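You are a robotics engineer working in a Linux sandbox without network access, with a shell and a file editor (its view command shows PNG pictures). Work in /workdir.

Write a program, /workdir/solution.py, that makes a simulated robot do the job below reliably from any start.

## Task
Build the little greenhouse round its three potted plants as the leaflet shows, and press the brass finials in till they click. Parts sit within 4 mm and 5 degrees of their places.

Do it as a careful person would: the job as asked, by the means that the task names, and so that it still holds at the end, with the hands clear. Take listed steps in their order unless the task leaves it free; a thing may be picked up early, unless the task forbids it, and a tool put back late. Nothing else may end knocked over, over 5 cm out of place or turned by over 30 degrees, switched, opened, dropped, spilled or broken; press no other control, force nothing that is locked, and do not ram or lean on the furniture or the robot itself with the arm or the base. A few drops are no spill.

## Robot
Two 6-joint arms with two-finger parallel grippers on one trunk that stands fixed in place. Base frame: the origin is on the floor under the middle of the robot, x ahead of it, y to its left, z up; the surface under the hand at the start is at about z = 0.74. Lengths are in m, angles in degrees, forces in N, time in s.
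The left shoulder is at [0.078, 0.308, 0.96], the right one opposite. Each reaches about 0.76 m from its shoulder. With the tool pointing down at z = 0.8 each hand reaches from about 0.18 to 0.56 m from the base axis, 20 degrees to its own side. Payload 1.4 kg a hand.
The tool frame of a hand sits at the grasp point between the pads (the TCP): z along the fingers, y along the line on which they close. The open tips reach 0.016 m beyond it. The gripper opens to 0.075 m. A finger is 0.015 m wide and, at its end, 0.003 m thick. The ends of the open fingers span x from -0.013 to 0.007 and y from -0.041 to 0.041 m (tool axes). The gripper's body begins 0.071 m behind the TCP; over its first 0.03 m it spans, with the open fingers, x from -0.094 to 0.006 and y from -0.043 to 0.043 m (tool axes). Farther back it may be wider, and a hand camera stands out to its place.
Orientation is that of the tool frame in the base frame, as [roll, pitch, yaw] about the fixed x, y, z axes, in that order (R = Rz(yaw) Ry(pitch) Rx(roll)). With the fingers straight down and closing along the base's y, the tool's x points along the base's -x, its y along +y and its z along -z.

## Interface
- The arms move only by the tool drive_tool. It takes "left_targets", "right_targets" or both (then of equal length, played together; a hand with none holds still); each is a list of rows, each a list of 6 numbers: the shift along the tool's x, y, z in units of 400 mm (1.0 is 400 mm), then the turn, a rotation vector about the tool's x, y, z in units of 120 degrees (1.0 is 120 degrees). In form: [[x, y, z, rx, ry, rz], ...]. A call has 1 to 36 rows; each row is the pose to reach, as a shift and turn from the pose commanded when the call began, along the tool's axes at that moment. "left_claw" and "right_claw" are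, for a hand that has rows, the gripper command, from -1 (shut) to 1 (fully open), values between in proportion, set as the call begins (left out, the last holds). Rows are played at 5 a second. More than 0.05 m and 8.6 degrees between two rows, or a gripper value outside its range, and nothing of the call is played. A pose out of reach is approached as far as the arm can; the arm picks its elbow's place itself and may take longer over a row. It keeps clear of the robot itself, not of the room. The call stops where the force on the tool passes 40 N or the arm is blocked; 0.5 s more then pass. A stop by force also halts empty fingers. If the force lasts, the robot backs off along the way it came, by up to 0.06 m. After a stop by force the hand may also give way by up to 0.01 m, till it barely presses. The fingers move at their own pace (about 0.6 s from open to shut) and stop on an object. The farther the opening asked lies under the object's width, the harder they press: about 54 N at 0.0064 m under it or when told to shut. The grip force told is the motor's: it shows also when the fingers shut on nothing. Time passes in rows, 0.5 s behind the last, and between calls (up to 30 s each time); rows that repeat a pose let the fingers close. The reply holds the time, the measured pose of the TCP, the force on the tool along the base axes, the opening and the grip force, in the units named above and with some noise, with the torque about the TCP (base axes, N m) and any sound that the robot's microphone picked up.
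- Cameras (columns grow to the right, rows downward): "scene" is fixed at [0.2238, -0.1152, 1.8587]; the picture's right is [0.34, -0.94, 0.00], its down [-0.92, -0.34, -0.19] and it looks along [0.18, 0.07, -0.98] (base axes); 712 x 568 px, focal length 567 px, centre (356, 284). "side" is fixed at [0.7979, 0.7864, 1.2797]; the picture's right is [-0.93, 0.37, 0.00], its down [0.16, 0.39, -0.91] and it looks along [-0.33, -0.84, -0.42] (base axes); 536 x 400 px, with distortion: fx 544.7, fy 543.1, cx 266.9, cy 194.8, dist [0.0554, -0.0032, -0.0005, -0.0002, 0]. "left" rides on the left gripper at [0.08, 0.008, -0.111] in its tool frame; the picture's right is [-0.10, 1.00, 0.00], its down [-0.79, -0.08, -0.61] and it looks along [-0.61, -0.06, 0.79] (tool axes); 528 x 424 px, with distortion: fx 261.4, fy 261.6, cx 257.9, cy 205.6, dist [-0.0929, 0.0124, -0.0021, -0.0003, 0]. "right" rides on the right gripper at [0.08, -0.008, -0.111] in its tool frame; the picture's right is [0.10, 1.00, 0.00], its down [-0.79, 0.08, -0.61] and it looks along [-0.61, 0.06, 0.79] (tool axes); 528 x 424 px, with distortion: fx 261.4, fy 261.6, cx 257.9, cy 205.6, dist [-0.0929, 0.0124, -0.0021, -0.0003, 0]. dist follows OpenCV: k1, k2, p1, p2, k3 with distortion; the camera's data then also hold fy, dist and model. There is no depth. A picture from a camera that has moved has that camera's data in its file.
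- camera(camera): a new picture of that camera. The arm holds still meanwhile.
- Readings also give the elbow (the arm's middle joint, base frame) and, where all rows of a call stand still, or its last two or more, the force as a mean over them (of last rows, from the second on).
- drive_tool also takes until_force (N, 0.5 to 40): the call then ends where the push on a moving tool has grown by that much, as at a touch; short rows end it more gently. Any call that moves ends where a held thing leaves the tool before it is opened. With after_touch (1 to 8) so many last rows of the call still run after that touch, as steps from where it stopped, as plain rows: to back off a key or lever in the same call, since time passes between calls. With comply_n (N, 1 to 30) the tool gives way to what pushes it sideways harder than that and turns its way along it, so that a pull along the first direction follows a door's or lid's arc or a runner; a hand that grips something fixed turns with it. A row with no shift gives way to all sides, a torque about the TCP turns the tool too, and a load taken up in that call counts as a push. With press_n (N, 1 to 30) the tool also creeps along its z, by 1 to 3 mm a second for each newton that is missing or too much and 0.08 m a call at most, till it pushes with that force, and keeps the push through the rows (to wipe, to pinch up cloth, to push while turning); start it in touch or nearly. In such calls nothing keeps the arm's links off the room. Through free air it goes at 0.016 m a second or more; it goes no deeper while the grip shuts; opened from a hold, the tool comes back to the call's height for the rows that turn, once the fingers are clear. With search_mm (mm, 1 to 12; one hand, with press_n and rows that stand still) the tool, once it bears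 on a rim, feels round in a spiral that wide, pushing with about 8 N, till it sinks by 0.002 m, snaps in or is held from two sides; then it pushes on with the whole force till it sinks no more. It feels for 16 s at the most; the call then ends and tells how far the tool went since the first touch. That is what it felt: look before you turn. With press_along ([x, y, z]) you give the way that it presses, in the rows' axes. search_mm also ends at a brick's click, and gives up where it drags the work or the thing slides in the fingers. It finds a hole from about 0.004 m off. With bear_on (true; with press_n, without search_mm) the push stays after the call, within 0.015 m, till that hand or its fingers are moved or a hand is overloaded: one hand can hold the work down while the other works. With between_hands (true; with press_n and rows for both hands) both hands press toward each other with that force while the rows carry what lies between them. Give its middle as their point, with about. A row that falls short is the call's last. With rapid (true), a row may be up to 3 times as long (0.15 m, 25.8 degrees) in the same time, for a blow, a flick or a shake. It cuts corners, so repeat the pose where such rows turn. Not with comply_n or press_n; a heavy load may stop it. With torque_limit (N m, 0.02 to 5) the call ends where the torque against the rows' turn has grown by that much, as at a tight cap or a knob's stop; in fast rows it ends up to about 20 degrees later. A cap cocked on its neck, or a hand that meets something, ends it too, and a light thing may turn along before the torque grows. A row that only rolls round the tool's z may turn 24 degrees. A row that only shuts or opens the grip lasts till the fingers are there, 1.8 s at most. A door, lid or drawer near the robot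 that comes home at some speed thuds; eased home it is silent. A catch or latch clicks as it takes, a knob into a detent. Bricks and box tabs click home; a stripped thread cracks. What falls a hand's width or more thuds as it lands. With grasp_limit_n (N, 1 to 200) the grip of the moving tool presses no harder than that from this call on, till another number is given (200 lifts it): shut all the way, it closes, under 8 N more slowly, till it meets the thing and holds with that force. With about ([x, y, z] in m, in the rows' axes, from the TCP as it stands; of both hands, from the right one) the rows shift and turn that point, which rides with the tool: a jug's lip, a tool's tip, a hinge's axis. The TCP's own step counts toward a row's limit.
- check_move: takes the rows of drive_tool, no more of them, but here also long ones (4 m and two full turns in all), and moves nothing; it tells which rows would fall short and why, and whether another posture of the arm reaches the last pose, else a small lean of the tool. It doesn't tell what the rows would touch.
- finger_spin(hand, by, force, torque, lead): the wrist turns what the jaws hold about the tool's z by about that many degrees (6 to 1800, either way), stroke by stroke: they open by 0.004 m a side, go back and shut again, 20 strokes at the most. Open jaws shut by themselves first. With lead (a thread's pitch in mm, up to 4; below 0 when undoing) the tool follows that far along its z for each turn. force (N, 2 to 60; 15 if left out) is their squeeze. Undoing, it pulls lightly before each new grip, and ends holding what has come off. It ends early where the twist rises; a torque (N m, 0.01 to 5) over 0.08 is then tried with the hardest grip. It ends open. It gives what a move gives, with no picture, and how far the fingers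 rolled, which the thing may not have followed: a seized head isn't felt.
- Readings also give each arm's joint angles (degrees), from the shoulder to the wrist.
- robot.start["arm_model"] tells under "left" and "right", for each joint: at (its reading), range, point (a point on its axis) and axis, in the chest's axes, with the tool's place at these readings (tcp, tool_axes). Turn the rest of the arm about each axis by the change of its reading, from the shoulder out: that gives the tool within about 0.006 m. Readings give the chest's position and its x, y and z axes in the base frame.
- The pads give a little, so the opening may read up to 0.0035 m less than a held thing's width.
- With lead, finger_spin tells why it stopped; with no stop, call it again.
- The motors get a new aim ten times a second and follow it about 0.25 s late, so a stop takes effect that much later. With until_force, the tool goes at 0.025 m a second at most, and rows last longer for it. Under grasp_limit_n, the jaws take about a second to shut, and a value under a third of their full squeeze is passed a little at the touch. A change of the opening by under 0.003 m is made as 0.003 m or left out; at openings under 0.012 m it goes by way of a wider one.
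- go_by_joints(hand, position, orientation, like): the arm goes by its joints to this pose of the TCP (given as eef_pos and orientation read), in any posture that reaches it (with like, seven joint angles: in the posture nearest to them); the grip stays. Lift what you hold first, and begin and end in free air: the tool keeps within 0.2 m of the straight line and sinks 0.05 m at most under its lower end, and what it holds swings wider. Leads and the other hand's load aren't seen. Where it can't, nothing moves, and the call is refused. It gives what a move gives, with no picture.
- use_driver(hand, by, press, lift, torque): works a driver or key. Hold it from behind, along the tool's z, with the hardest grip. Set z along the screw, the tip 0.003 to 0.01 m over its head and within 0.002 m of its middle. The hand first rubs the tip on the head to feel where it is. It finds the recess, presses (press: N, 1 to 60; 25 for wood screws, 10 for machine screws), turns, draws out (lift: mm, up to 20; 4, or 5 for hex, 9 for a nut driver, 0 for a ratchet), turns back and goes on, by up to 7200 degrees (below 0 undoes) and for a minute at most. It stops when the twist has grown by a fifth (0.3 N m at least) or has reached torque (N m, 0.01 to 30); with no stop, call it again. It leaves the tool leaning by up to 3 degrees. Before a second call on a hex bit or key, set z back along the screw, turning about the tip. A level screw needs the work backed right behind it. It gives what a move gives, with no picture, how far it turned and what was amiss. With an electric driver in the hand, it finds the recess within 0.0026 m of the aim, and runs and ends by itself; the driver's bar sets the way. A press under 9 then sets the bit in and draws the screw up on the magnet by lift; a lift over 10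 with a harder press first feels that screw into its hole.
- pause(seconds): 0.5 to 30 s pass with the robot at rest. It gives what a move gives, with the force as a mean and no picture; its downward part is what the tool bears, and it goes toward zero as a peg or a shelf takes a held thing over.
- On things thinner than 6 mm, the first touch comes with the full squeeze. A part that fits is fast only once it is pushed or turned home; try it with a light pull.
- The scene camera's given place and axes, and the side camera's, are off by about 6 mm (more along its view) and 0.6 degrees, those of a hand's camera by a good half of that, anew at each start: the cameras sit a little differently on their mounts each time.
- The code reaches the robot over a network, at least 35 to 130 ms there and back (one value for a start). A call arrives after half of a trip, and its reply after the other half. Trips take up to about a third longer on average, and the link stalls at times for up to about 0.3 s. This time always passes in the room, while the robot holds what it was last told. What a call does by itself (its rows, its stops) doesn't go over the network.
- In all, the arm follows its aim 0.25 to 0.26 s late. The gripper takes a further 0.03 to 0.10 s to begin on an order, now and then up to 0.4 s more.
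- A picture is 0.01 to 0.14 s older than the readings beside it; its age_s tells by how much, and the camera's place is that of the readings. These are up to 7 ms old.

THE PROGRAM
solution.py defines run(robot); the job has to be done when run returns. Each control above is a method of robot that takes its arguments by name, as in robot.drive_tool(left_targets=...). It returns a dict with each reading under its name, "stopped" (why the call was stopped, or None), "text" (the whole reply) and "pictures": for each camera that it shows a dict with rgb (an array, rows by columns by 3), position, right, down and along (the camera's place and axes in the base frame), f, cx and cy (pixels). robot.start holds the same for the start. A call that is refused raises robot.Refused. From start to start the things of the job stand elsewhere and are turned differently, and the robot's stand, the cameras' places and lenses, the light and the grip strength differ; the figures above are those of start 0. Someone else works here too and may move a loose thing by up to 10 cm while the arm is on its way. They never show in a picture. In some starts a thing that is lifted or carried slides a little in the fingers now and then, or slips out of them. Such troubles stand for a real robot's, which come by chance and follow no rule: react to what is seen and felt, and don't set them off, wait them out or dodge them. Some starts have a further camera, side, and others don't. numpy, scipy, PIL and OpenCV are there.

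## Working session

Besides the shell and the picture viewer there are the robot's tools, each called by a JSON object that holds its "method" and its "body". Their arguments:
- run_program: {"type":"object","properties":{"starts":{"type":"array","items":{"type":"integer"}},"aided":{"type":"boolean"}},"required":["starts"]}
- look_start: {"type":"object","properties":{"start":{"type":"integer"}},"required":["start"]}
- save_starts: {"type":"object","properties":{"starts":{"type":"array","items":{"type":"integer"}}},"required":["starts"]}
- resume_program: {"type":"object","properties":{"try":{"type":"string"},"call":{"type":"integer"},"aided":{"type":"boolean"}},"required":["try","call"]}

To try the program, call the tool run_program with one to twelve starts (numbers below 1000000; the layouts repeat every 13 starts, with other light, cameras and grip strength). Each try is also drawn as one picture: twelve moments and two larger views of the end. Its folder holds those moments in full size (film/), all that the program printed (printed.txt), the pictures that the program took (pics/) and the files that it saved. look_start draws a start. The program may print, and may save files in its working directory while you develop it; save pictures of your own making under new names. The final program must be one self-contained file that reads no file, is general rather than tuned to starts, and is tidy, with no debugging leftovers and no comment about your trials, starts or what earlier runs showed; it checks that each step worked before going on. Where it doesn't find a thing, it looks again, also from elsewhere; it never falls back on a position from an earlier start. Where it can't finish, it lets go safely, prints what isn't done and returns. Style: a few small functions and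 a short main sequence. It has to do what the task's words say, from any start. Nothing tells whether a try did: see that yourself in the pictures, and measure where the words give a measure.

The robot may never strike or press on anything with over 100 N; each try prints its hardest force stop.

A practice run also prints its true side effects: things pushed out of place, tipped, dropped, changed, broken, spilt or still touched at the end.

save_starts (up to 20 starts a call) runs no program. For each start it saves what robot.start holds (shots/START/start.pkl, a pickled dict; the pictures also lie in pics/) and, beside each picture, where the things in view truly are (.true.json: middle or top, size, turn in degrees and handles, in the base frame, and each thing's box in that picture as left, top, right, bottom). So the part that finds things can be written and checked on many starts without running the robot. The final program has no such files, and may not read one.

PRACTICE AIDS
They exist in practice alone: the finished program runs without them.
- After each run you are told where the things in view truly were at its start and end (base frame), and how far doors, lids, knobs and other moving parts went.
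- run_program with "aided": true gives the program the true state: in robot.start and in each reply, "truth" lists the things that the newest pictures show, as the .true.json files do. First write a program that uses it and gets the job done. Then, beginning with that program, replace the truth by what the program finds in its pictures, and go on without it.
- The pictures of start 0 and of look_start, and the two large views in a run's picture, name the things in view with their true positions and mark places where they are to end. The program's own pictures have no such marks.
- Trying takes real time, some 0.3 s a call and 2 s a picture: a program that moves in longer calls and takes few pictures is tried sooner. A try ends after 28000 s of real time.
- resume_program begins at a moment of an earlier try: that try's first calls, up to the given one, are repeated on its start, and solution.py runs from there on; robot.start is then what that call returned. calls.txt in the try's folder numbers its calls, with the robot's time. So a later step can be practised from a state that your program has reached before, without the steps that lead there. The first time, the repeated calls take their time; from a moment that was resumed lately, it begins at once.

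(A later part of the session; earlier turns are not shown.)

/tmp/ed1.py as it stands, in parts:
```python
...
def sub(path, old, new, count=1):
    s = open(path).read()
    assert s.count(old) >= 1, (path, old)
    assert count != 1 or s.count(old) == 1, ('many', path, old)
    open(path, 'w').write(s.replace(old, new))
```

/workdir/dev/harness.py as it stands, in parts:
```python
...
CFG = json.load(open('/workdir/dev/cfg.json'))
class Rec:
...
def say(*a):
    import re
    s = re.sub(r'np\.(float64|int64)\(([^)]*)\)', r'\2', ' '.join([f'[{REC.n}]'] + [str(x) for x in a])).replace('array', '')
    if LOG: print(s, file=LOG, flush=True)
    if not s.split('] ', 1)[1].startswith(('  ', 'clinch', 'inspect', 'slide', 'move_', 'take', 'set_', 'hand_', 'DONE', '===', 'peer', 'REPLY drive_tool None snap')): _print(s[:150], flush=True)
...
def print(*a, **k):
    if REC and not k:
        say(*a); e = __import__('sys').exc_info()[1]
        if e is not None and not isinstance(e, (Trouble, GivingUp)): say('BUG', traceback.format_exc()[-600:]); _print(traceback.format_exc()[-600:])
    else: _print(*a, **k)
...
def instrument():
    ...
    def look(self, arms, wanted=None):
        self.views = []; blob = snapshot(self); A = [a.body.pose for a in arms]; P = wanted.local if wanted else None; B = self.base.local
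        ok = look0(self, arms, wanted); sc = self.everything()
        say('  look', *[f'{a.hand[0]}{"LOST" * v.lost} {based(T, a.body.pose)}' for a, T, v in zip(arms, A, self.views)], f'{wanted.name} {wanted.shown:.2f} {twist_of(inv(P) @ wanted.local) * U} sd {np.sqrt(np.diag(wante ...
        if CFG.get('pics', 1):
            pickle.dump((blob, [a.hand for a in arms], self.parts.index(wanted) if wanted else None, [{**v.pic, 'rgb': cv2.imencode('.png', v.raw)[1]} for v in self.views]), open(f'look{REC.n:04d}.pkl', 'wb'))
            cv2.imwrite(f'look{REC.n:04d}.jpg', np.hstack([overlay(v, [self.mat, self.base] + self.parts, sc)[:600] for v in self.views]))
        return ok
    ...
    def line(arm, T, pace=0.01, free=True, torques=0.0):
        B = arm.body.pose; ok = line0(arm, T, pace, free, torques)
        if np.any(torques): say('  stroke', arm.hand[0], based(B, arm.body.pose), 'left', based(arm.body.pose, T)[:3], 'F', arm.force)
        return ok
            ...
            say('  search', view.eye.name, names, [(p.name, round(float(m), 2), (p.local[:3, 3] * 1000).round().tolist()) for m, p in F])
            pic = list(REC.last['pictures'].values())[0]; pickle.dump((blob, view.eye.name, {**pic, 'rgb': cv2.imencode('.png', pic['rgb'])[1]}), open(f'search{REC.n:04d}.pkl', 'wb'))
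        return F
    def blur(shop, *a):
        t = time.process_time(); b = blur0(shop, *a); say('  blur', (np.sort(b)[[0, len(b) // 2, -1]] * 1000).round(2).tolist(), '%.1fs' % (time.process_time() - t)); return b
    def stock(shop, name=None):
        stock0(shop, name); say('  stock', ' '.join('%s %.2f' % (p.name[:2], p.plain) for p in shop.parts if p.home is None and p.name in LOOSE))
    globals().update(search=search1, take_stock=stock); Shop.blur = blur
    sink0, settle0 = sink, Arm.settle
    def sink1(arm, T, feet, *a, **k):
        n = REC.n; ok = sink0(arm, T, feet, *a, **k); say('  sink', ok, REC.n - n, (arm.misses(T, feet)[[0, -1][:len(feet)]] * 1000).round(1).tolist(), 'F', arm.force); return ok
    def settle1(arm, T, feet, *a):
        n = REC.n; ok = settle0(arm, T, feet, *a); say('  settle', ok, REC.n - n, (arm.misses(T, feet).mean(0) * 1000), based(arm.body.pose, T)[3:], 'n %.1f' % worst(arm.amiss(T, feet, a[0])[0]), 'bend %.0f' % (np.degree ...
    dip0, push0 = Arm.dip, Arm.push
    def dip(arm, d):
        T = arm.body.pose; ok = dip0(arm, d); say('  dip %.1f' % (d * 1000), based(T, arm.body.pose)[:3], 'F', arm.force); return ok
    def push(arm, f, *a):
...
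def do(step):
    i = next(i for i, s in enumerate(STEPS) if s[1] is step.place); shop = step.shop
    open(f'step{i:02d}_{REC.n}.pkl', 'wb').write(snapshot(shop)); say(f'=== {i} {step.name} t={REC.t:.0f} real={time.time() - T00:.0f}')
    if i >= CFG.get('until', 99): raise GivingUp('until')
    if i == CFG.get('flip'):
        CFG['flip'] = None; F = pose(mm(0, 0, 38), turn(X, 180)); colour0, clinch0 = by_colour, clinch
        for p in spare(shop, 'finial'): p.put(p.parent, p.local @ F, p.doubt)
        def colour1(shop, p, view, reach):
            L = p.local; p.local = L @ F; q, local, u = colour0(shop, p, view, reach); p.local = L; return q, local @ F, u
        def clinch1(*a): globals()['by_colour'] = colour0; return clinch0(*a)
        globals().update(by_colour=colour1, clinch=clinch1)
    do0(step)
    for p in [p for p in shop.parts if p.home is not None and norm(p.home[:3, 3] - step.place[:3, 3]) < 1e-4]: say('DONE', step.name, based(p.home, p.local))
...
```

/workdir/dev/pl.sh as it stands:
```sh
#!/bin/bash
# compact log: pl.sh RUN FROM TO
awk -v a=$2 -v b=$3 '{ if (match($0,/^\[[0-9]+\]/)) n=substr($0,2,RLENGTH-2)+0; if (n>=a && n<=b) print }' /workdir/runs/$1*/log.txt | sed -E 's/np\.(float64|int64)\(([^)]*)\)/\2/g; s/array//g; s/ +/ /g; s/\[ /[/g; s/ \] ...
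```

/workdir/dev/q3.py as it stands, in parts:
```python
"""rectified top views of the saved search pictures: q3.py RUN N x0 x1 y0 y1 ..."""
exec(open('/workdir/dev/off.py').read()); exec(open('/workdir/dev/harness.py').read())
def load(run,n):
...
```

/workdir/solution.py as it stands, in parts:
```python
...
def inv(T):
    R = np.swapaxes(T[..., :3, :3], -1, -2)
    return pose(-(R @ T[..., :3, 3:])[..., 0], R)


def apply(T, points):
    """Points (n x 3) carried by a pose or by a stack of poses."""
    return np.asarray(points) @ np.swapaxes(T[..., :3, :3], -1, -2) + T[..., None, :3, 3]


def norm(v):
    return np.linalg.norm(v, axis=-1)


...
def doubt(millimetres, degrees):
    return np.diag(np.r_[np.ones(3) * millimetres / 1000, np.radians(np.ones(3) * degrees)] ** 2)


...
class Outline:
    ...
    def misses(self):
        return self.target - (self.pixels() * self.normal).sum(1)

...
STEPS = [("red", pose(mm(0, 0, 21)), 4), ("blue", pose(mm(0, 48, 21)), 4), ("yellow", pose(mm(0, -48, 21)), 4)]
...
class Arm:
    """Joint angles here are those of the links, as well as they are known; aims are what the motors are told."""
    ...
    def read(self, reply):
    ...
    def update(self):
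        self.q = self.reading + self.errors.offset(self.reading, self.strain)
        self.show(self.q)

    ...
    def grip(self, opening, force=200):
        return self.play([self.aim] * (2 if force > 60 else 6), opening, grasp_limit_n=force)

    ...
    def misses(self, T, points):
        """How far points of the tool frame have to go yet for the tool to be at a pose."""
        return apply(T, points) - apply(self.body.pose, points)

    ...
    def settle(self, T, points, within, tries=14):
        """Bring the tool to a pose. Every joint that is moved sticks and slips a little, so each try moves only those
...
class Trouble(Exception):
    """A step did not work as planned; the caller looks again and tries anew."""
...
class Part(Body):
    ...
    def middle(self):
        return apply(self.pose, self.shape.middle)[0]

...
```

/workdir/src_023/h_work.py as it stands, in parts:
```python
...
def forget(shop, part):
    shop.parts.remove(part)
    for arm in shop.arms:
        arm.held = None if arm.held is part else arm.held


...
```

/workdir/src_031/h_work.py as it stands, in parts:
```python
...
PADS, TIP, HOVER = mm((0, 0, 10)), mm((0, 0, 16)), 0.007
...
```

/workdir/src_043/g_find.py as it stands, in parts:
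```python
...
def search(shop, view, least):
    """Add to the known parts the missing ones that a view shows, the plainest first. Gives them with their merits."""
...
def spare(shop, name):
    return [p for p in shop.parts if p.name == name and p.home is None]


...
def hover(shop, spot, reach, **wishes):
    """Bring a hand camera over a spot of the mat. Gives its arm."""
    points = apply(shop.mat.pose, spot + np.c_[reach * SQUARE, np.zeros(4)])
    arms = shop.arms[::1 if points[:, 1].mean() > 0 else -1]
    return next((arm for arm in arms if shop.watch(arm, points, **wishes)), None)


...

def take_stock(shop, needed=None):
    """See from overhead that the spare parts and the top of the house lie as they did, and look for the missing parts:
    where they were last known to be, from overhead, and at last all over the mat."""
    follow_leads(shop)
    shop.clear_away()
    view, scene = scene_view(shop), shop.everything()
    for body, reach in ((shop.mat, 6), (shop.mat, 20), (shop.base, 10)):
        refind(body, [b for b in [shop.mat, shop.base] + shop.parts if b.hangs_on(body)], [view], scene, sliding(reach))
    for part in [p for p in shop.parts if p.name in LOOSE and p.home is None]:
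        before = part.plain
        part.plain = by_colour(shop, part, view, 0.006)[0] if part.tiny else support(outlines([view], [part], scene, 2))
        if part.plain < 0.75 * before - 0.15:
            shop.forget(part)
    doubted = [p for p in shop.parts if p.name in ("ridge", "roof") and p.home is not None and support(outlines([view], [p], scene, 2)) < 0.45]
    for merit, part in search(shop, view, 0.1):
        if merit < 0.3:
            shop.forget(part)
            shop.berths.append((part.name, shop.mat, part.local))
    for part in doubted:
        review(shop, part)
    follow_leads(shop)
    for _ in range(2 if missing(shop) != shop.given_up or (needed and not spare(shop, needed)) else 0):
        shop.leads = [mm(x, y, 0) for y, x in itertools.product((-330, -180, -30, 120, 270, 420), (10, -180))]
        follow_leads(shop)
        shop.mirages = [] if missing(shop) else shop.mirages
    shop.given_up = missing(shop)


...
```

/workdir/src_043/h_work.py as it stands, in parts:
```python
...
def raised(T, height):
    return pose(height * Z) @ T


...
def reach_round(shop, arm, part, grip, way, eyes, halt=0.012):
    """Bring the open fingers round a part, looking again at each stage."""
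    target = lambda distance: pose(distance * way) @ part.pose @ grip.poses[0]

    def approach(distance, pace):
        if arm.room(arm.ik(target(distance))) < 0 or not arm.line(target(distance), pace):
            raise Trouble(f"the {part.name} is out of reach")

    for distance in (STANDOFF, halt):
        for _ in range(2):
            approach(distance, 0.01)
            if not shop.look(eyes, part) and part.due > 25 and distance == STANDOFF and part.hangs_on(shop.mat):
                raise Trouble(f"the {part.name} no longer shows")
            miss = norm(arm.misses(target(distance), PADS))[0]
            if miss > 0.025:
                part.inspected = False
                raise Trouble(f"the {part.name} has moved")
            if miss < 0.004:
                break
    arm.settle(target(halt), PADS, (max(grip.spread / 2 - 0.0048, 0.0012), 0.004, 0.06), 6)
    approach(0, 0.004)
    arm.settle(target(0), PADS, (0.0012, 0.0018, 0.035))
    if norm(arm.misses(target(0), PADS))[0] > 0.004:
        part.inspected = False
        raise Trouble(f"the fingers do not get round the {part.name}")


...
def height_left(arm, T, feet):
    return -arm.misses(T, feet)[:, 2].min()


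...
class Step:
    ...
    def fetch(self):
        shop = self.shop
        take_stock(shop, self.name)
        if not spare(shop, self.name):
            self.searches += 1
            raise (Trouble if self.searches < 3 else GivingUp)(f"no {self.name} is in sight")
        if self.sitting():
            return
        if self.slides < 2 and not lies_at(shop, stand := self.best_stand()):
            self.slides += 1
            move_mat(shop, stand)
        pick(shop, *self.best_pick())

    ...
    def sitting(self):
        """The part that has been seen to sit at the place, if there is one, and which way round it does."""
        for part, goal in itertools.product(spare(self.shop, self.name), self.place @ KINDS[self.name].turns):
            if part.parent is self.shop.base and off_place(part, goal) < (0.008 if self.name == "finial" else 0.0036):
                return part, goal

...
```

```bash
cd /workdir; python - <<'E'
exec(open('/tmp/ed1.py').read())
sub('/workdir/src/g_find.py','''def take_stock(shop, needed=None):''','''def confirm(shop, part):
    """Look from several sides at a part that a search has come upon at its place. In one view, other edges may pass for it."""
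    borne = due = 0.0
    for _ in range(3):
        if arm := hover(shop, apply(inv(shop.mat.pose), part.middle())[0], 0.05):
            shop.look([arm], part)
            borne, due = borne + part.shown * part.due, due + part.due
            arm.shunned.append(arm.body.pose)
    if borne <= 0.45 * due:
        shop.forget(part)


def take_stock(shop, needed=None):''')
sub('/workdir/src/h_work.py','''        take_stock(shop, self.name)
        if not spare(shop, self.name):''','''        take_stock(shop, self.name)
        if found := self.sitting():
            confirm(shop, found[0])
        if not spare(shop, self.name):''')
sub('/workdir/src/h_work.py','''    arm.settle(target(0), PADS, (0.0012, 0.0018, 0.035))
    if norm(arm.misses(target(0), PADS))[0] > 0.004:
        part.inspected = False
        raise Trouble(f"the fingers do not get round the {part.name}")
''','''    arm.settle(target(0), PADS, (0.0012, 0.0018, 0.035), 3 if part.tiny else 14)
    if norm(arm.misses(target(0), PADS))[0] > 0.004:
        part.inspected = False
        raise Trouble(f"the fingers do not get round the {part.name}")
    if part.tiny and arm.force[2] > 4.5:  # fingertips that bear on the mat would stick to it as they shut
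        arm.line(raised(target(0), height_left(arm, target(0), PADS) + 0.001), free=False)
''')
h='/workdir/dev/harness.py'
sub(h,"""        stock0(shop, name); say(""","""        stock0(shop, name)
        if name and CFG.get('step') in CFG.get('phantom', []):
            CFG['phantom'].remove(CFG['step']); shop.parts.append(Part(name, shop.base, STEPS[CFG['step']][1], doubt(1, 1))); say('INJECT phantom', name)
        say(""")
sub(h,"""    sink0, settle0 = sink, Arm.settle""","""    confirm0, place0, round0 = confirm, set_in_place, reach_round
    def confirm1(shop, p): confirm0(shop, p); say('CONFIRM', p.name, p in shop.parts)
    def place1(shop, arm, *a):
        p = arm.held; place0(shop, arm, *a)
        if p.parent is shop.base and CFG.get('step') in CFG.get('lose', []):
            CFG['lose'].remove(CFG['step']); shop.forget(p); raise Trouble('INJECT lose ' + p.name)
    def round1(shop, arm, part, grip, *a):
        round0(shop, arm, part, grip, *a)
        if part.tiny: say('ROUND', arm.misses(part.pose @ grip.poses[0], PADS)[0] * 1000, 'F', arm.force)
    globals().update(confirm=confirm1, set_in_place=place1, reach_round=round1)
    sink0, settle0 = sink, Arm.settle""")
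sub(h,"""    if i >= CFG.get('until', 99)""","""    CFG['step'] = i
    if i >= CFG.get('until', 99)""")
E
echo '{"cap":3200,"phantom":[10,13,18],"lose":[9,12,15]}' > dev/cfg.json
python dev/build.py dev/harness.py && python -m py_compile solution.py; tail -12 dev/harness.py; diff -r src src_043
```

```text
        globals().update(by_colour=colour1, clinch=clinch1)
    do0(step)
    for p in [p for p in shop.parts if p.home is not None and norm(p.home[:3, 3] - step.place[:3, 3]) < 1e-4]: say('DONE', step.name, based(p.home, p.local))
open0 = open_steps
def open_steps(shop): return [s for s in open0(shop) if not any(STEPS[i] is s for i in CFG.get('skip', ()))]
Step.do = do
def run(robot):
    global REC, T00
    REC = Rec(robot); instrument(); T00 = time.time()
    try: run0(REC)
    except Exception: traceback.print_exc(file=__import__('sys').stdout)
    finally: say('END', f't={REC.t:.0f} real={time.time() - T00:.0f}', 'mat', based(SHOP.room.pose, SHOP.mat.pose)[[0, 1, 5]]); pickle.dump(REC.log, open('log.pkl', 'wb'))
diff -r src/g_find.py src_043/g_find.py
295,306d294
< def confirm(shop, part):
<     """Look from several sides at a part that a search has come upon at its place. In one view, other edges may pass for it."""
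<     borne = due = 0.0
<     for _ in range(3):
<         if arm := hover(shop, apply(inv(shop.mat.pose), part.middle())[0], 0.05):
<             shop.look([arm], part)
<             borne, due = borne + part.shown * part.due, due + part.due
<             arm.shunned.append(arm.body.pose)
<     if borne <= 0.45 * due:
<         shop.forget(part)
< 
< 
diff -r src/h_work.py src_043/h_work.py
63c63
<     arm.settle(target(0), PADS, (0.0012, 0.0018, 0.035), 3 if part.tiny else 14)
---
>     arm.settle(target(0), PADS, (0.0012, 0.0018, 0.035))
67,68d66
<     if part.tiny and arm.force[2] > 4.5:  # fingertips that bear on the mat would stick to it as they shut
<         arm.line(raised(target(0), height_left(arm, target(0), PADS) + 0.001), free=False)
544,545d541
<         if found := self.sitting():
<             confirm(shop, found[0])
```

{"method": "run_program", "body": {"starts": [94,102,82,100]}}

```text
start 94: the program ran to its end; ended at 2273 s after 1231 calls; force stops 0; side effects: none; picture: runs/045_start94/film.png
truly, at the start (base frame, m): small aloe pot middle [0.325, -0.042, 0.769], turned 122.0 degrees; small moss pot middle [0.35, 0.262, 0.778], turned -89.0 degrees; small houseleek pot middle [0.405, -0.034, 0.778], turned 113.0 degrees; corner post middle [0.66, 0.4, 0.816], turned -90.0 degrees; corner post middle [0.6, 0.4, 0.816], turned -90.0 degrees; corner post middle [0.54, 0.4, 0.816], turned -90.0 degrees; corner post middle [0.48, 0.4, 0.816], turned -90.0 degrees; wide pane middle [0.67, 0.26, 0.798], turned -90.0 degrees; narrow pane middle [0.566, 0.26, 0.798], turned -90.0 degrees; wide pane middle [0.618, 0.26, 0.798], turned -90.0 degrees; narrow pane middle [0.514, 0.26, 0.798], turned -90.0 degrees; eaves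 frame middle [0.637, -0.274, 0.755], turned 3.0 degrees; ridge bar middle [0.42, -0.321, 0.758], turned -3.0 degrees; gable middle [0.455, 0.26, 0.776], turned -90.0 degrees; roof pane middle [0.495, -0.19, 0.758], turned -90.0 degrees; gable middle [0.395, 0.26, 0.776], turned -90.0 degrees
truly, at the end (base frame, m): small aloe pot middle [0.55, 0.091, 0.799], turned 138.0 degrees; small moss pot middle [0.551, 0.044, 0.799], turned -132.0 degrees; small houseleek pot middle [0.55, -0.006, 0.799], turned 110.0 degrees; corner post middle [0.505, 0.122, 0.82], turned -89.0 degrees; corner post middle [0.598, -0.037, 0.82], turned -90.0 degrees; corner post middle [0.597, 0.123, 0.82], turned -89.0 degrees; corner post middle [0.506, -0.038, 0.82], turned 91.0 degrees; wide pane middle [0.597, 0.044, 0.819], turned -89.0 degrees; narrow pane middle [0.55, 0.123, 0.819], turned 1.0 degrees; wide pane middle [0.505, 0.043, 0.819], turned -89.0 degrees; narrow pane middle [0.552, -0.037, 0.819], turned 1.0 degrees; eaves frame middle [0.552, 0.042, 0.876], turned 91.0 degrees; ridge bar middle [0.553, 0.042, 0.921], turned -89.0 degrees; gable middle [0.552, 0.108, 0.899], turned 1.0 degrees; roof pane middle [0.592, 0.043, 0.916], turned -89.0 degrees; gable middle [0.553, -0.024, 0.899], turned -179.0 degrees
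[583] A setback: INJECT lose narrow.
[613] CONFIRM narrow True
[618] INJECT phantom narrow
[627] CONFIRM narrow False
[763] A setback: INJECT lose gable.
[781] CONFIRM gable True
[784] INJECT phantom gable
[793] CONFIRM gable False
[885] ROUND [ 0.5  0.3 -1.7] F [2.3 0.  1.9]
[912] ROUND [-0.4 -1.2 -1.2] F [-0.7 -0.9 -0.5]
[939] A setback: INJECT lose finial.
[957] CONFIRM finial True
[988] ROUND [ 1.7  0.5 -0.9] F [-2.4 -0.5  4.5]
[1017] ROUND [-0.1  1.4 -2.2] F [-0.8  0.4 -0.3]
[1119] INJECT phantom roof
[1128] CONFIRM roof False
[1231] The greenhouse is built.
[1231] END t=2271 real=1770 mat [-8.9  6.9  0.6]

start 102: the program ran to its end; ended at 3280 s after 1580 calls; force stops 0; side effects: none; picture: runs/045_start102/film.png
truly, at the start (base frame, m): small aloe pot middle [0.305, -0.068, 0.778], turned 89.0 degrees; small moss pot middle [0.297, 0.225, 0.778], turned -98.0 degrees; small houseleek pot middle [0.389, -0.007, 0.778], turned 7.0 degrees; corner post middle [0.61, 0.4, 0.816], turned -90.0 degrees; corner post middle [0.55, 0.4, 0.816], turned -90.0 degrees; corner post middle [0.49, 0.4, 0.816], turned -90.0 degrees; corner post middle [0.43, 0.4, 0.816], turned -90.0 degrees; wide pane middle [0.62, 0.26, 0.798], turned -90.0 degrees; narrow pane middle [0.516, 0.26, 0.798], turned -90.0 degrees; wide pane middle [0.568, 0.26, 0.798], turned -90.0 degrees; narrow pane middle [0.464, 0.26, 0.798], turned -90.0 degrees; eaves frame middle [0.575, -0.22, 0.755], turned -90.0 degrees; ridge bar middle [0.336, -0.314, 0.758], turned -5.0 degrees; gable middle [0.405, 0.26, 0.776], turned -90.0 degrees; roof pane middle [0.445, -0.19, 0.758], turned -90.0 degrees; gable middle [0.345, 0.26, 0.776], turned -90.0 degrees
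truly, at the end (base frame, m): small aloe pot middle [0.518, 0.144, 0.799], turned 114.0 degrees; small moss pot middle [0.548, 0.107, 0.799], turned -149.0 degrees; small houseleek pot middle [0.578, 0.07, 0.799], turned 122.0 degrees; corner post middle [0.463, 0.141, 0.82], turned 128.0 degrees; corner post middle [0.636, 0.069, 0.82], turned 38.0 degrees; corner post middle [0.535, 0.199, 0.82], turned -52.0 degrees; corner post middle [0.562, 0.014, 0.82], turned -52.0 degrees; wide pane middle [0.586, 0.134, 0.819], turned -52.0 degrees; narrow pane middle [0.599, 0.041, 0.819], turned 37.0 degrees; wide pane middle [0.513, 0.077, 0.819], turned -52.0 degrees; narrow pane middle [0.498, 0.17, 0.82], turned 39.0 degrees; eaves frame middle [0.573, 0.095, 0.885], turned -39.0 degrees; ridge bar middle [0.336, -0.313, 0.758], turned -4.0 degrees; gable middle [0.499, -0.024, 0.776], turned -180.0 degrees; roof pane middle [0.442, -0.187, 0.758], turned -89.0 degrees; gable middle [0.622, 0.055, 0.914], turned 51.0 degrees
[551] A setback: INJECT lose narrow.
[569] CONFIRM narrow True
[572] INJECT phantom narrow
[581] CONFIRM narrow False
[727] A setback: INJECT lose gable.
[789] CONFIRM gable False
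[828] REPLY drive_tool None thud
[831] A setback: the gable does not show at its place.
[955] CONFIRM gable False
[955] A setback: no gable is in sight.
[1087] A setback: the fingers have missed the gable.
[1106] A setback: the gable no longer shows.
[1120] A setback: the gable no longer shows.
[1132] A setback: the gable no longer shows.
[1163] A setback: the gable is not where it was seen.
[1200] A setback: the gable no longer shows.
[1222] A setback: the gable no longer shows.
[1231] A setback: the gable is not where it was seen.
[1273] A setback: the gable no longer shows.
[1282] A setback: the gable is not where it was seen.
[1335] A setback: no grip on the gable will do.
[1401] CONFIRM gable False
[1401] A setback: no grip on the gable will do.
[1521] A setback: the gable no longer shows.
[1537] A setback: the fingers have missed the gable.
[1542] Stopped: cap.
[1544] A setback: no clear way for the left arm.
[1580] Not built in: gable, gable, ridge, finial, finial, roof, roof.
[1580] END t=3280 real=2704 mat [-7.1  3.   0.6]

start 82: the program ran to its end; ended at 2213 s after 1178 calls; force stops 0; side effects: none; picture: runs/045_start82/film.png
truly, at the start (base frame, m): small aloe pot middle [0.358, -0.1, 0.778], turned -91.0 degrees; small moss pot middle [0.226, -0.097, 0.769], turned -84.0 degrees; small houseleek pot middle [0.248, 0.111, 0.778], turned 76.0 degrees; corner post middle [0.56, 0.3, 0.816], turned -90.0 degrees; corner post middle [0.5, 0.3, 0.816], turned -90.0 degrees; corner post middle [0.44, 0.3, 0.816], turned -90.0 degrees; corner post middle [0.38, 0.3, 0.816], turned -90.0 degrees; wide pane middle [0.57, 0.16, 0.798], turned -90.0 degrees; narrow pane middle [0.466, 0.16, 0.798], turned -90.0 degrees; wide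 pane middle [0.518, 0.16, 0.798], turned -90.0 degrees; narrow pane middle [0.414, 0.16, 0.798], turned -90.0 degrees; eaves frame middle [0.525, -0.32, 0.755], turned -90.0 degrees; ridge bar middle [0.347, -0.425, 0.758], turned 0.0 degrees; gable middle [0.355, 0.16, 0.776], turned -90.0 degrees; roof pane middle [0.42, -0.281, 0.758], turned 86.0 degrees; gable middle [0.295, 0.16, 0.776], turned -90.0 degrees
truly, at the end (base frame, m): small aloe pot middle [0.454, -0.016, 0.799], turned 29.0 degrees; small moss pot middle [0.455, -0.062, 0.799], turned 66.0 degrees; small houseleek pot middle [0.455, -0.111, 0.799], turned 91.0 degrees; corner post middle [0.409, 0.016, 0.82], turned -180.0 degrees; corner post middle [0.502, 0.017, 0.82], turned -180.0 degrees; corner post middle [0.411, -0.144, 0.82], turned -89.0 degrees; corner post middle [0.503, -0.144, 0.82], turned -180.0 degrees; wide pane middle [0.502, -0.064, 0.819], turned -90.0 degrees; narrow pane middle [0.455, 0.017, 0.819], turned 0.0 degrees; wide pane middle [0.41, -0.064, 0.819], turned -90.0 degrees; narrow pane middle [0.456, -0.144, 0.819], turned -180.0 degrees; eaves frame middle [0.457, -0.064, 0.876], turned -90.0 degrees; ridge bar middle [0.457, -0.064, 0.921], turned 90.0 degrees; gable middle [0.457, 0.002, 0.899], turned 0.0 degrees; roof pane middle [0.496, -0.064, 0.916], turned 90.0 degrees; gable middle [0.457, -0.13, 0.899], turned -180.0 degrees
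[362] A setback: no clear way for the right arm.
[572] A setback: INJECT lose narrow.
[614] CONFIRM narrow True
[619] INJECT phantom narrow
[628] CONFIRM narrow True
[646] A setback: the fingers have missed the narrow.
[722] REPLY drive_tool stopped in row 6 (right hand): the held thing left the tool; the commanded pose is now the measured one None
[723] A setback: the eaves has slipped out.
[741] REPLY drive_tool stopped in row 7 (right hand): the held thing left the tool; the commanded pose is now the measured one None
[742] A setback: the eaves has slipped out.
[825] A setback: INJECT lose gable.
[843] CONFIRM gable True
[846] INJECT phantom gable
[855] CONFIRM gable False
[954] ROUND [-2.  -1.5 -3.9] F [ 0.3 -0.6 -2.5]
[975] A setback: INJECT lose finial.
[993] CONFIRM finial True
[1021] ROUND [-1.2  0.4 -1.3] F [-1.3  2.   2.1]
[1107] INJECT phantom roof
[1116] CONFIRM roof False
[1178] The greenhouse is built.
[1178] END t=2210 real=1722 mat [-4.   1.4  0.4]

start 100: the program ran to its end; ended at 3253 s after 1918 calls; force stops 1, the hardest at 40 N; side effects: none; picture: runs/045_start100/film.png
truly, at the start (base frame, m): small aloe pot middle [0.271, 0.096, 0.778], turned -54.0 degrees; small moss pot middle [0.247, -0.067, 0.778], turned -82.0 degrees; small houseleek pot middle [0.443, 0.176, 0.778], turned -101.0 degrees; corner post middle [0.56, 0.4, 0.816], turned -90.0 degrees; corner post middle [0.5, 0.4, 0.816], turned -90.0 degrees; corner post middle [0.44, 0.4, 0.816], turned -90.0 degrees; corner post middle [0.38, 0.4, 0.816], turned -90.0 degrees; wide pane middle [0.57, 0.26, 0.798], turned -90.0 degrees; narrow pane middle [0.466, 0.26, 0.798], turned -90.0 degrees; wide pane middle [0.518, 0.26, 0.798], turned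 -90.0 degrees; narrow pane middle [0.414, 0.26, 0.798], turned -90.0 degrees; eaves frame middle [0.525, -0.22, 0.755], turned -90.0 degrees; ridge bar middle [0.347, -0.325, 0.758], turned 0.0 degrees; gable middle [0.355, 0.26, 0.776], turned -90.0 degrees; roof pane middle [0.395, -0.19, 0.758], turned -90.0 degrees; gable middle [0.295, 0.26, 0.776], turned -90.0 degrees
truly, at the end (base frame, m): small aloe pot middle [0.443, 0.089, 0.799], turned -48.0 degrees; small moss pot middle [0.447, 0.041, 0.799], turned -104.0 degrees; small houseleek pot middle [0.453, -0.006, 0.799], turned 70.0 degrees; corner post middle [0.394, 0.116, 0.82], turned 96.0 degrees; corner post middle [0.502, -0.034, 0.82], turned -174.0 degrees; corner post middle [0.485, 0.19, 0.769], turned -170.0 degrees; corner post middle [0.377, -0.161, 0.761], turned -117.0 degrees; wide pane middle [0.523, 0.053, 0.768], turned -84.0 degrees; narrow pane middle [0.454, -0.039, 0.819], turned 6.0 degrees; wide pane middle [0.402, 0.035, 0.819], turned 96.0 degrees; narrow pane middle [0.44, 0.122, 0.819], turned -172.0 degrees; eaves frame middle [0.448, 0.04, 0.876], turned -84.0 degrees; ridge bar middle [0.448, 0.04, 0.921], turned 95.0 degrees; gable middle [0.455, -0.025, 0.899], turned 6.0 degrees; roof pane middle [0.39, -0.188, 0.758], turned -89.0 degrees; gable middle [0.442, 0.106, 0.899], turned -174.0 degrees
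[445] REPLY drive_tool None thud
[445] A setback: the wide does not go in.
[508] A setback: the wide does not go in.
[573] A setback: the wide does not go in.
[656] A setback: the wide does not go in.
[741] A setback: the wide does not go in.
[805] A setback: the wide does not go in.
[906] A setback: the wide does not go in.
[977] A setback: the wide does not go in.
[1163] A setback: INJECT lose narrow.
[1181] CONFIRM narrow True
[1230] A setback: the narrow does not go in.
[1286] INJECT phantom narrow
[1295] CONFIRM narrow False
[1438] A setback: INJECT lose gable.
[1456] CONFIRM gable True
[1459] INJECT phantom gable
[1468] CONFIRM gable False
[1569] ROUND [ 0.1 -0.8 -1.5] F [ 1.9 -0.1 -0.8]
[1600] A setback: INJECT lose finial.
[1618] CONFIRM finial True
[1655] ROUND [ 4.7 -1.6 -2.1] F [ 2.  -0.8 -3. ]
[1676] REPLY drive_tool stopped in row 4 (left hand): the force on the tool passed its limit at 40 N (the readings are from after the stop); the comma
[1677] A setback: the finial is out of reach.
[1695] ROUND [-1.7 -1.  -3.2] F [ 1.9 -2.  -1.9]
[1738] A setback: the finial has not clicked.
[1747] review ridge
[1783] CONFIRM finial True
[1834] A setback: the fingers do not get round the roof.
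[1870] A setback: the fingers do not get round the roof.
[1888] Stopped: cap.
[1918] Not built in: roof, roof.
[1918] END t=3253 real=2747 mat [-9.5  3.9  0.5]
```

```bash
cd /workdir; sh dev/pl.sh 045_start100 370 470 | cut -c1-170
```

```text
[372] look l [0.5 0.2 1.5] wide 0.56 [-0.2 0.6 0 0 0 -0.1]
[374] look l [-0.3 0.1 -0.2] wide 0.54 [-0.1 0.2 0.1 0 0.1 0]
[376] look l [0.1 0.1 0.5] wide 0.58 [-0.1 -0.1 0 0 0 0]
[376] settle True 0 [-1.3 -2.6 -1.9] [-0.3 0.6 -0.3] n 0.6 bend 44
[378] settle True 1 [0.1 -0.8 -0.5] [0.1 0.1 0.4] n 0.7 bend 45
[379] grip 200 op 2.2 [-0.1 0 0 0 0 -0.1] q [10 56. -31. 68. -22. -82.]
[380] set_in_place ('left', 'opening', 2.2, 'tilt', 23.0, 'drop', 0.0)
[382] blur [1.01, 1.52, 2.75] 0.8s
[388] look l [-0.9 -0.4 1.9] r [0 -1.8 0.4] wide 0.75 [0.4 -1.4 0.8 0.6 -0.2 0]
[393] settle True 5 [0.1 -0.4 -0.2] [-0.3 -0.4 -0.1] n 0.6 bend 44
[395] look l [-0.4 0.2 0.3] r [-0.2 0.1 0.1] wide 0.77 [0 0.1 -0.1 0 0 0]
[396] settle True 1 [-0.3 -0.2 -0.6] [-0.2 -0.3 0] n 0.5 bend 44
[397] dip 12.8 [0.6 -0.3 -16.] F [-3.1 0.3 -1.6]
[397] sink True 0 [[1.5, -0.7, 4.4], [1.5, -0.7, 2.6]] F [-3.1 0.3 -1.6]
[401] settle True 4 [0.6 -0.1 0] [-0.3 -0.7 0] n 0.9 bend 47
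[402] dip 12.1 [0.2 -0.1 -11.9] F [-2. 0.9 -1.7]
[402] sink True 0 [[1.7, -0.4, 0.7], [1.7, -0.4, -0.7]] F [-2. 0.9 -1.7]
[403] grip 15 op 2.6 [0.1 0.1 -0.1 0 0 0] q [-19. 40 -29. 72. -21. -113.]
[407] sink True 4 [[-1.4, 0.4, -1.1], [-1.3, 0.4, -0.9]] F [4.3 -0.3 -0.3]
[410] look l [0.3 -0.3 1.2] r [-0.3 0.2 0.1] wide 0.75 [-0.4 0.1 0.1 -0.1 0.3 0.1]
[420] push 2.0 [-0.3 0.6 -0.6 0.2 0.1 0] F [-1.5 1.4 6.3] op 2.7
[422] push 4.0 [-0.1 1.5 -1.5 0.6 0 0] F [-2.1 0.7 8.5] op 2.7
[423] sink False 13 [[0.2, -2.1, -0.7], [0.2, -2.1, -2.1]] F [-1.2 -0.6 5.1]
[426] look l [0 -1.2 1.4] r [-0.2 0.1 0] wide 0.67 [-0.2 0.1 0.1 -0.1 0.1 0.1]
[429] push 2.0 [-0.3 0.6 -0.7 0.2 0.2 0.1] F [-2.5 0.6 5.2] op 2.7
[431] push 4.0 [-0.1 1.6 -1.5 0.6 0.1 0.1] F [-1.7 0 8.4] op 2.7
[432] sink False 6 [[0.7, -0.4, -2.0], [0.6, -0.4, -2.5]] F [-1.5 -0.1 4.3]
[434] look l [0.2 -0.4 0.6] r [-0.1 -0.1 -0.1] wide 0.65 [0 0.3 0 0.2 0 0]
[437] push 2.0 [-0.2 0.4 -0.1 0.1 0.1 0] F [-1. 0 6.3] op 2.7
[439] push 4.0 [0.1 1.5 -1.2 0.5 0 0.1] F [-1.1 -0.7 8.9] op 2.7
[440] sink False 6 [[0.3, -0.0, -2.8], [0.1, -0.0, -3.1]] F [-2.4 -1.2 4.2]
[443] look l [0 0.1 0.1] r [-0.1 0 0] wide 0.67 [-0.1 0 0 0 0 0]
[445] REPLY drive_tool None thud
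[445] grip 200 op 2.2 [-0.7 0.2 0.6 0 0.1 -0.2] q [-19. 40 -36. 78. -21. -113.]
[445] A setback: the wide does not go in.
[445] set_in_place ('left', 'opening', 2.2, 'tilt', 23.0, 'drop', 0.0)
[447] blur [1.37, 1.54, 2.56] 0.6s
[451] look l [-0.2 0.2 0.6] r [-2.5 1.3 0.4] wide 0.73 [0.5 0.4 -0.5 -0.1 -0.3 -0.2]
[457] settle True 6 [0.6 -0.5 1.4] [-0.2 -0.8 0] n 0.8 bend 43
[459] look l [-0.1 0.2 0.5] r [-0.1 -0.1 0.2] wide 0.77 [0 -0.1 0 0 0 0]
[460] dip 11.4 [0.6 0 -7.7] F [-2.1 -0.1 0.4]
[461] dip 5.8 [0.1 0 -3.4] F [-2.7 0.8 0.3]
[461] sink True 0 [[1.4, -0.9, 0.6], [1.5, -0.9, -0.5]] F [-2.7 0.8 0.3]
[464] settle True 3 [0.3 -0.1 -1.8] [-0.2 -0.8 0] n 0.9 bend 46
[466] look l [0.1 0 0.9] r [-0.1 -0.1 0.1] wide 0.75 [0 0 0 0 0 0]
[467] dip 15.0 [0.5 -0.2 -15.5] F [-2.6 0.7 0.2]
[467] sink True 0 [[1.6, -0.4, 1.6], [1.3, -0.4, 0.3]] F [-2.6 0.7 0.2]
[468] grip 15 op 2.6 [0 0 -0.1 0 0 0] q [-19. 41. -30 72. -22. -113.]
```

```bash
cd /workdir; sh dev/pl.sh 045_start102 718 832 | grep -v "peer\|^\[[0-9]*\] look . \[[^]]*\] $" | cut -c1-170; echo ---- 82; sh dev/pl.sh 045_start82 615 648 | cut -c1-170
```

```text
[718] dip 8.1 [-0.3 0.4 -6.5] F [-3.2 3.4 -0.5]
[718] sink True 0 [[0.5, -0.3, 0.6], [0.6, -1.0, 0.6]] F [-3.2 3.4 -0.5]
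[720] sink True 2 [[-0.4, 0.4, -0.7], [-0.4, 0.4, -0.5]] F [2.8 -3.5 2.1]
[723] look l [-0.5 -0.2 -0.2] r [0 0.1 -0.1] gable 0.50 [0.1 0 -0.1 -0.5 0 0.3]
[727] look l [0.1 0 0.7] r [0 0 0] gable 0.41 [-0.1 0.1 0.1 -0.2 0 0.2]
[727] A setback: INJECT lose gable.
[733] search eye ['gable'] []
[736] search scene camera ['gable'] [('gable', 0.21, [163.0, -49.0, -2.0])]
[739] look lLOST [0 0 0 0 0 0] 
[740] search eye ['gable'] []
[744] search eye ['gable'] []
[748] search eye ['gable'] []
[752] search eye ['gable'] []
[756] search eye ['gable'] []
[760] search eye ['gable'] []
[764] search eye ['gable'] []
[767] look rLOST [0 0 0 0 0 0] 
[768] search eye ['gable'] []
[772] search eye ['gable'] []
[776] search eye ['gable'] []
[780] search eye ['gable'] [('gable', 0.45, [-1.0, -66.0, 123.0])]
[780] stock ri 0.97 ro 0.98 ro 0.98 fi 0.38 fi 0.36
[783] look rLOST [0.3 0.4 1.1 0.1 -0.2 0] gable 0.31 [0 0 0 0 0 0]
[786] look r [0 -1.8 -0.5] gable 0.34 [0 0 0 0 0 0]
[789] look r [-1. -0.1 -0.2] gable 0.53 [19.9 -2.1 0.1 -0.1 0.4 17.8]
[789] CONFIRM gable False
[789] pick cost 2.0
[789] take ('gable', 'right', 'at', ([-104.9, 224.7, 0]), 'tilt', 38.0, 'w', 6.0, ([0 , -4.3, 37.6]))
[794] look r [2.5 -2.5 -3.7] gable 0.85 [0 0 0 -0.2 0 0.1]
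[796] look r [0.3 -0.8 -0.9] gable 0.83 [0.1 0 0 -0.1 0.1 0.1]
[798] look r [0.2 0.4 0.6] gable 0.75 [0 0 -0.1 0 0 0]
[800] look r [0.6 -0.7 -1.] gable 0.74 [0 0.1 0 -0.1 0.1 0]
[800] settle True 0 [-0.7 0.5 -0.7] [-0.1 0.3 0.2] n 0.2 bend 35
[804] settle True 3 [-0.7 -0.7 -0.7] [-0.1 -0.1 -0.1] n 0.6 bend 32
[805] grip 200 op 5.3 [0.1 0.8 0.6 0.2 0 0.1] q [60 68. -44. 34. 22. -31.]
[806] set_in_place ('right', 'opening', 5.3, 'tilt', 38.0, 'drop', 0.0)
[808] blur [0.66, 0.82, 1.1] 1.7s
[812] look r [0.2 -1. -0.3] lLOST [0.4 -0.3 0.5 0 -0.1 0] gable 0.75 [-0.1 1. 2.8 0.4 0.2 0.1]
[815] settle True 3 [-0.1 0 -0.1] [-0.6 0.3 0.3] n 0.6 bend 76
[817] look r [-1.1 1.6 0] lLOST [0.1 -0.1 0.3 0 0 0] gable 0.76 [0 -0.1 0 0 0 -0.1]
[819] settle True 2 [0.2 0.2 -0.1] [-0.2 0.3 -0.3] n 0.7 bend 76
[821] look rLOST [0.1 -0.1 0.2 0 0 0] lLOST [0 0.1 -0.1 0 0 0] gable 0.77 [0 0 0.1 0 0 0]
[822] dip 12.9 [-0.7 -0.8 -14.7] F [-2. -2.8 -0.4]
[822] sink True 0 [[0.9, 1.3, 2.1], [0.9, 1.0, 2.6]] F [-2. -2.8 -0.4]
[824] sink True 2 [[-2.0, -2.3, -0.8], [-2.0, -2.2, -1.1]] F [0.6 1. 1.2]
[827] look rLOST [-0.1 0.2 -0.2 0 0 0] lLOST [0 -0.1 0.1 0 0 0] gable 0.76 [0.2 -0.1 0 -0.1 -0.2 -0.1]
[828] REPLY drive_tool None thud
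[831] look rLOST [0.9 -1.3 0.3 0 -0.1 -0.2] lLOST [0.1 0.1 0 0 0 0] gable 0.18 [0 0 0 0 0 0]
[831] A setback: the gable does not show at its place.
---- 82
[619] INJECT phantom narrow
[619] stock ea 0.78 ri 0.97 ro 0.98 ro 0.84 fi 0.39 fi 0.34
[622] look l [-0.5 0.4 0.3] narrow 0.30 [0 0 0 0 0 0]
[625] look l [-0.5 0 -0.6] narrow 0.51 [14.7 0.4 0 0 0.5 -22.3]
[628] look l [-0.2 -1.5 1.] narrow 0.80 [-15.6 0.4 8.8 -0.2 -0.1 20.6]
[628] CONFIRM narrow True
[628] pick cost 1.1
[628] take ('narrow', 'right', 'at', ([-6.6, 80.5, 29.9]), 'tilt', 23.0, 'w', 3.0, ([0 , 15.1, 95.4]))
[633] look r [-0.7 1.8 0] narrow 0.53 [-0.3 0 0 0 -0.5 0.2]
[635] look r [-0.5 0 0.3] narrow 0.63 [-1.5 -0.7 9. 0 0 3.6]
[637] look r [-0.7 0.3 -0.8] narrow 0.56 [-2.1 -3.6 9. 0 0 3.2]
[639] look r [0.3 0.4 1.3] narrow 0.22 [0 0 18. 0 0 0]
[641] look r [-0.7 0.4 -0.7] narrow 0.32 [0 0 18. 0 0 0]
[642] settle True 1 [-0.6 0.4 1.9] [0.2 -0.2 0.1] n 0.5 bend 56
[643] settle True 0 [-0.9 -0.9 -1.3] [-0.3 0.2 0.1] n 0.9 bend 58
[644] grip 200 op 0.0 [0.2 -0.2 -0.4 -0.1 0 0.2] q [44. 33. -17. 55. -13. 35.]
[646] A setback: the fingers have missed the narrow.
```

```bash
cd /workdir; python - <<'E'
import cv2,numpy as np,glob,re
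from collections import defaultdict
def im(r,n): 
    a=cv2.imread(f'/workdir/runs/045_start{r}/look{n:04d}.jpg'); return np.pad(a,((0,0),(0,2112-a.shape[1]),(0,0)))
a=np.vstack([im(100,443),im(102,727),np.hstack([im(102,783)[:,:1056],im(102,786)[:,:1056]])])
cv2.imwrite('/tmp/a.jpg',cv2.resize(a,None,fx=.8,fy=.8))
R=defaultdict(list);S=[]
for d in sorted(glob.glob('runs/04[0-35]_*')):
    try: L=open(d+'/log.txt').read().split('\n')
    except Exception: continue
    for i,l in enumerate(L):
        m=re.match(r'\[\d+\] DONE (\w+)',l)
        if m:
            k=re.search(r'look .* '+m[1]+r' (\d\.\d\d)',L[i-1])
            if k: R[m[1]].append(float(k[1]))
            if m[1] in('wide','narrow'):
                s=[x for x in L[max(i-8,0):i] if ' sink ' in x]
                if s: S.append((s[-1].split()[2],max(abs(float(v)) for v in re.findall(r'(-?[\d.]+)\]',s[-1].split(' F ')[0]))))
for k,v in R.items(): print(k,len(v),sorted(v)[:8],np.median(v))
print(len(S),sorted(S,key=lambda s:-s[1])[:14])
E
```

```text
red 24 [0.6, 0.65, 0.65, 0.65, 0.67, 0.67, 0.68, 0.69] 0.71
blue 24 [0.61, 0.62, 0.64, 0.64, 0.67, 0.68, 0.68, 0.68] 0.735
yellow 24 [0.65, 0.65, 0.65, 0.66, 0.71, 0.71, 0.72, 0.73] 0.75
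post 96 [0.64, 0.7, 0.71, 0.73, 0.73, 0.74, 0.76, 0.77] 0.85
wide 48 [0.54, 0.58, 0.59, 0.59, 0.6, 0.61, 0.61, 0.61] 0.69
narrow 45 [0.49, 0.54, 0.54, 0.55, 0.55, 0.56, 0.57, 0.59] 0.7
eaves 24 [0.9, 0.9, 0.91, 0.93, 0.94, 0.94, 0.95, 0.95] 0.96
gable 43 [0.49, 0.5, 0.52, 0.53, 0.54, 0.54, 0.56, 0.56] 0.63
ridge 23 [0.75, 0.79, 0.81, 0.82, 0.83, 0.85, 0.87, 0.88] 0.89
roof 38 [0.66, 0.66, 0.7, 0.72, 0.72, 0.74, 0.76, 0.77] 0.8200000000000001
93 [('True', 1602.0), ('True', 1524.0), ('True', 1346.0), ('True', 1274.0), ('True', 1102.0), ('True', 1038.0), ('True', 863.0), ('True', 795.0), ('True', 761.0), ('True', 759.0), ('True', 741.0), ('True', 715.0), ('True', 700.0), ('True', 700.0)]
```

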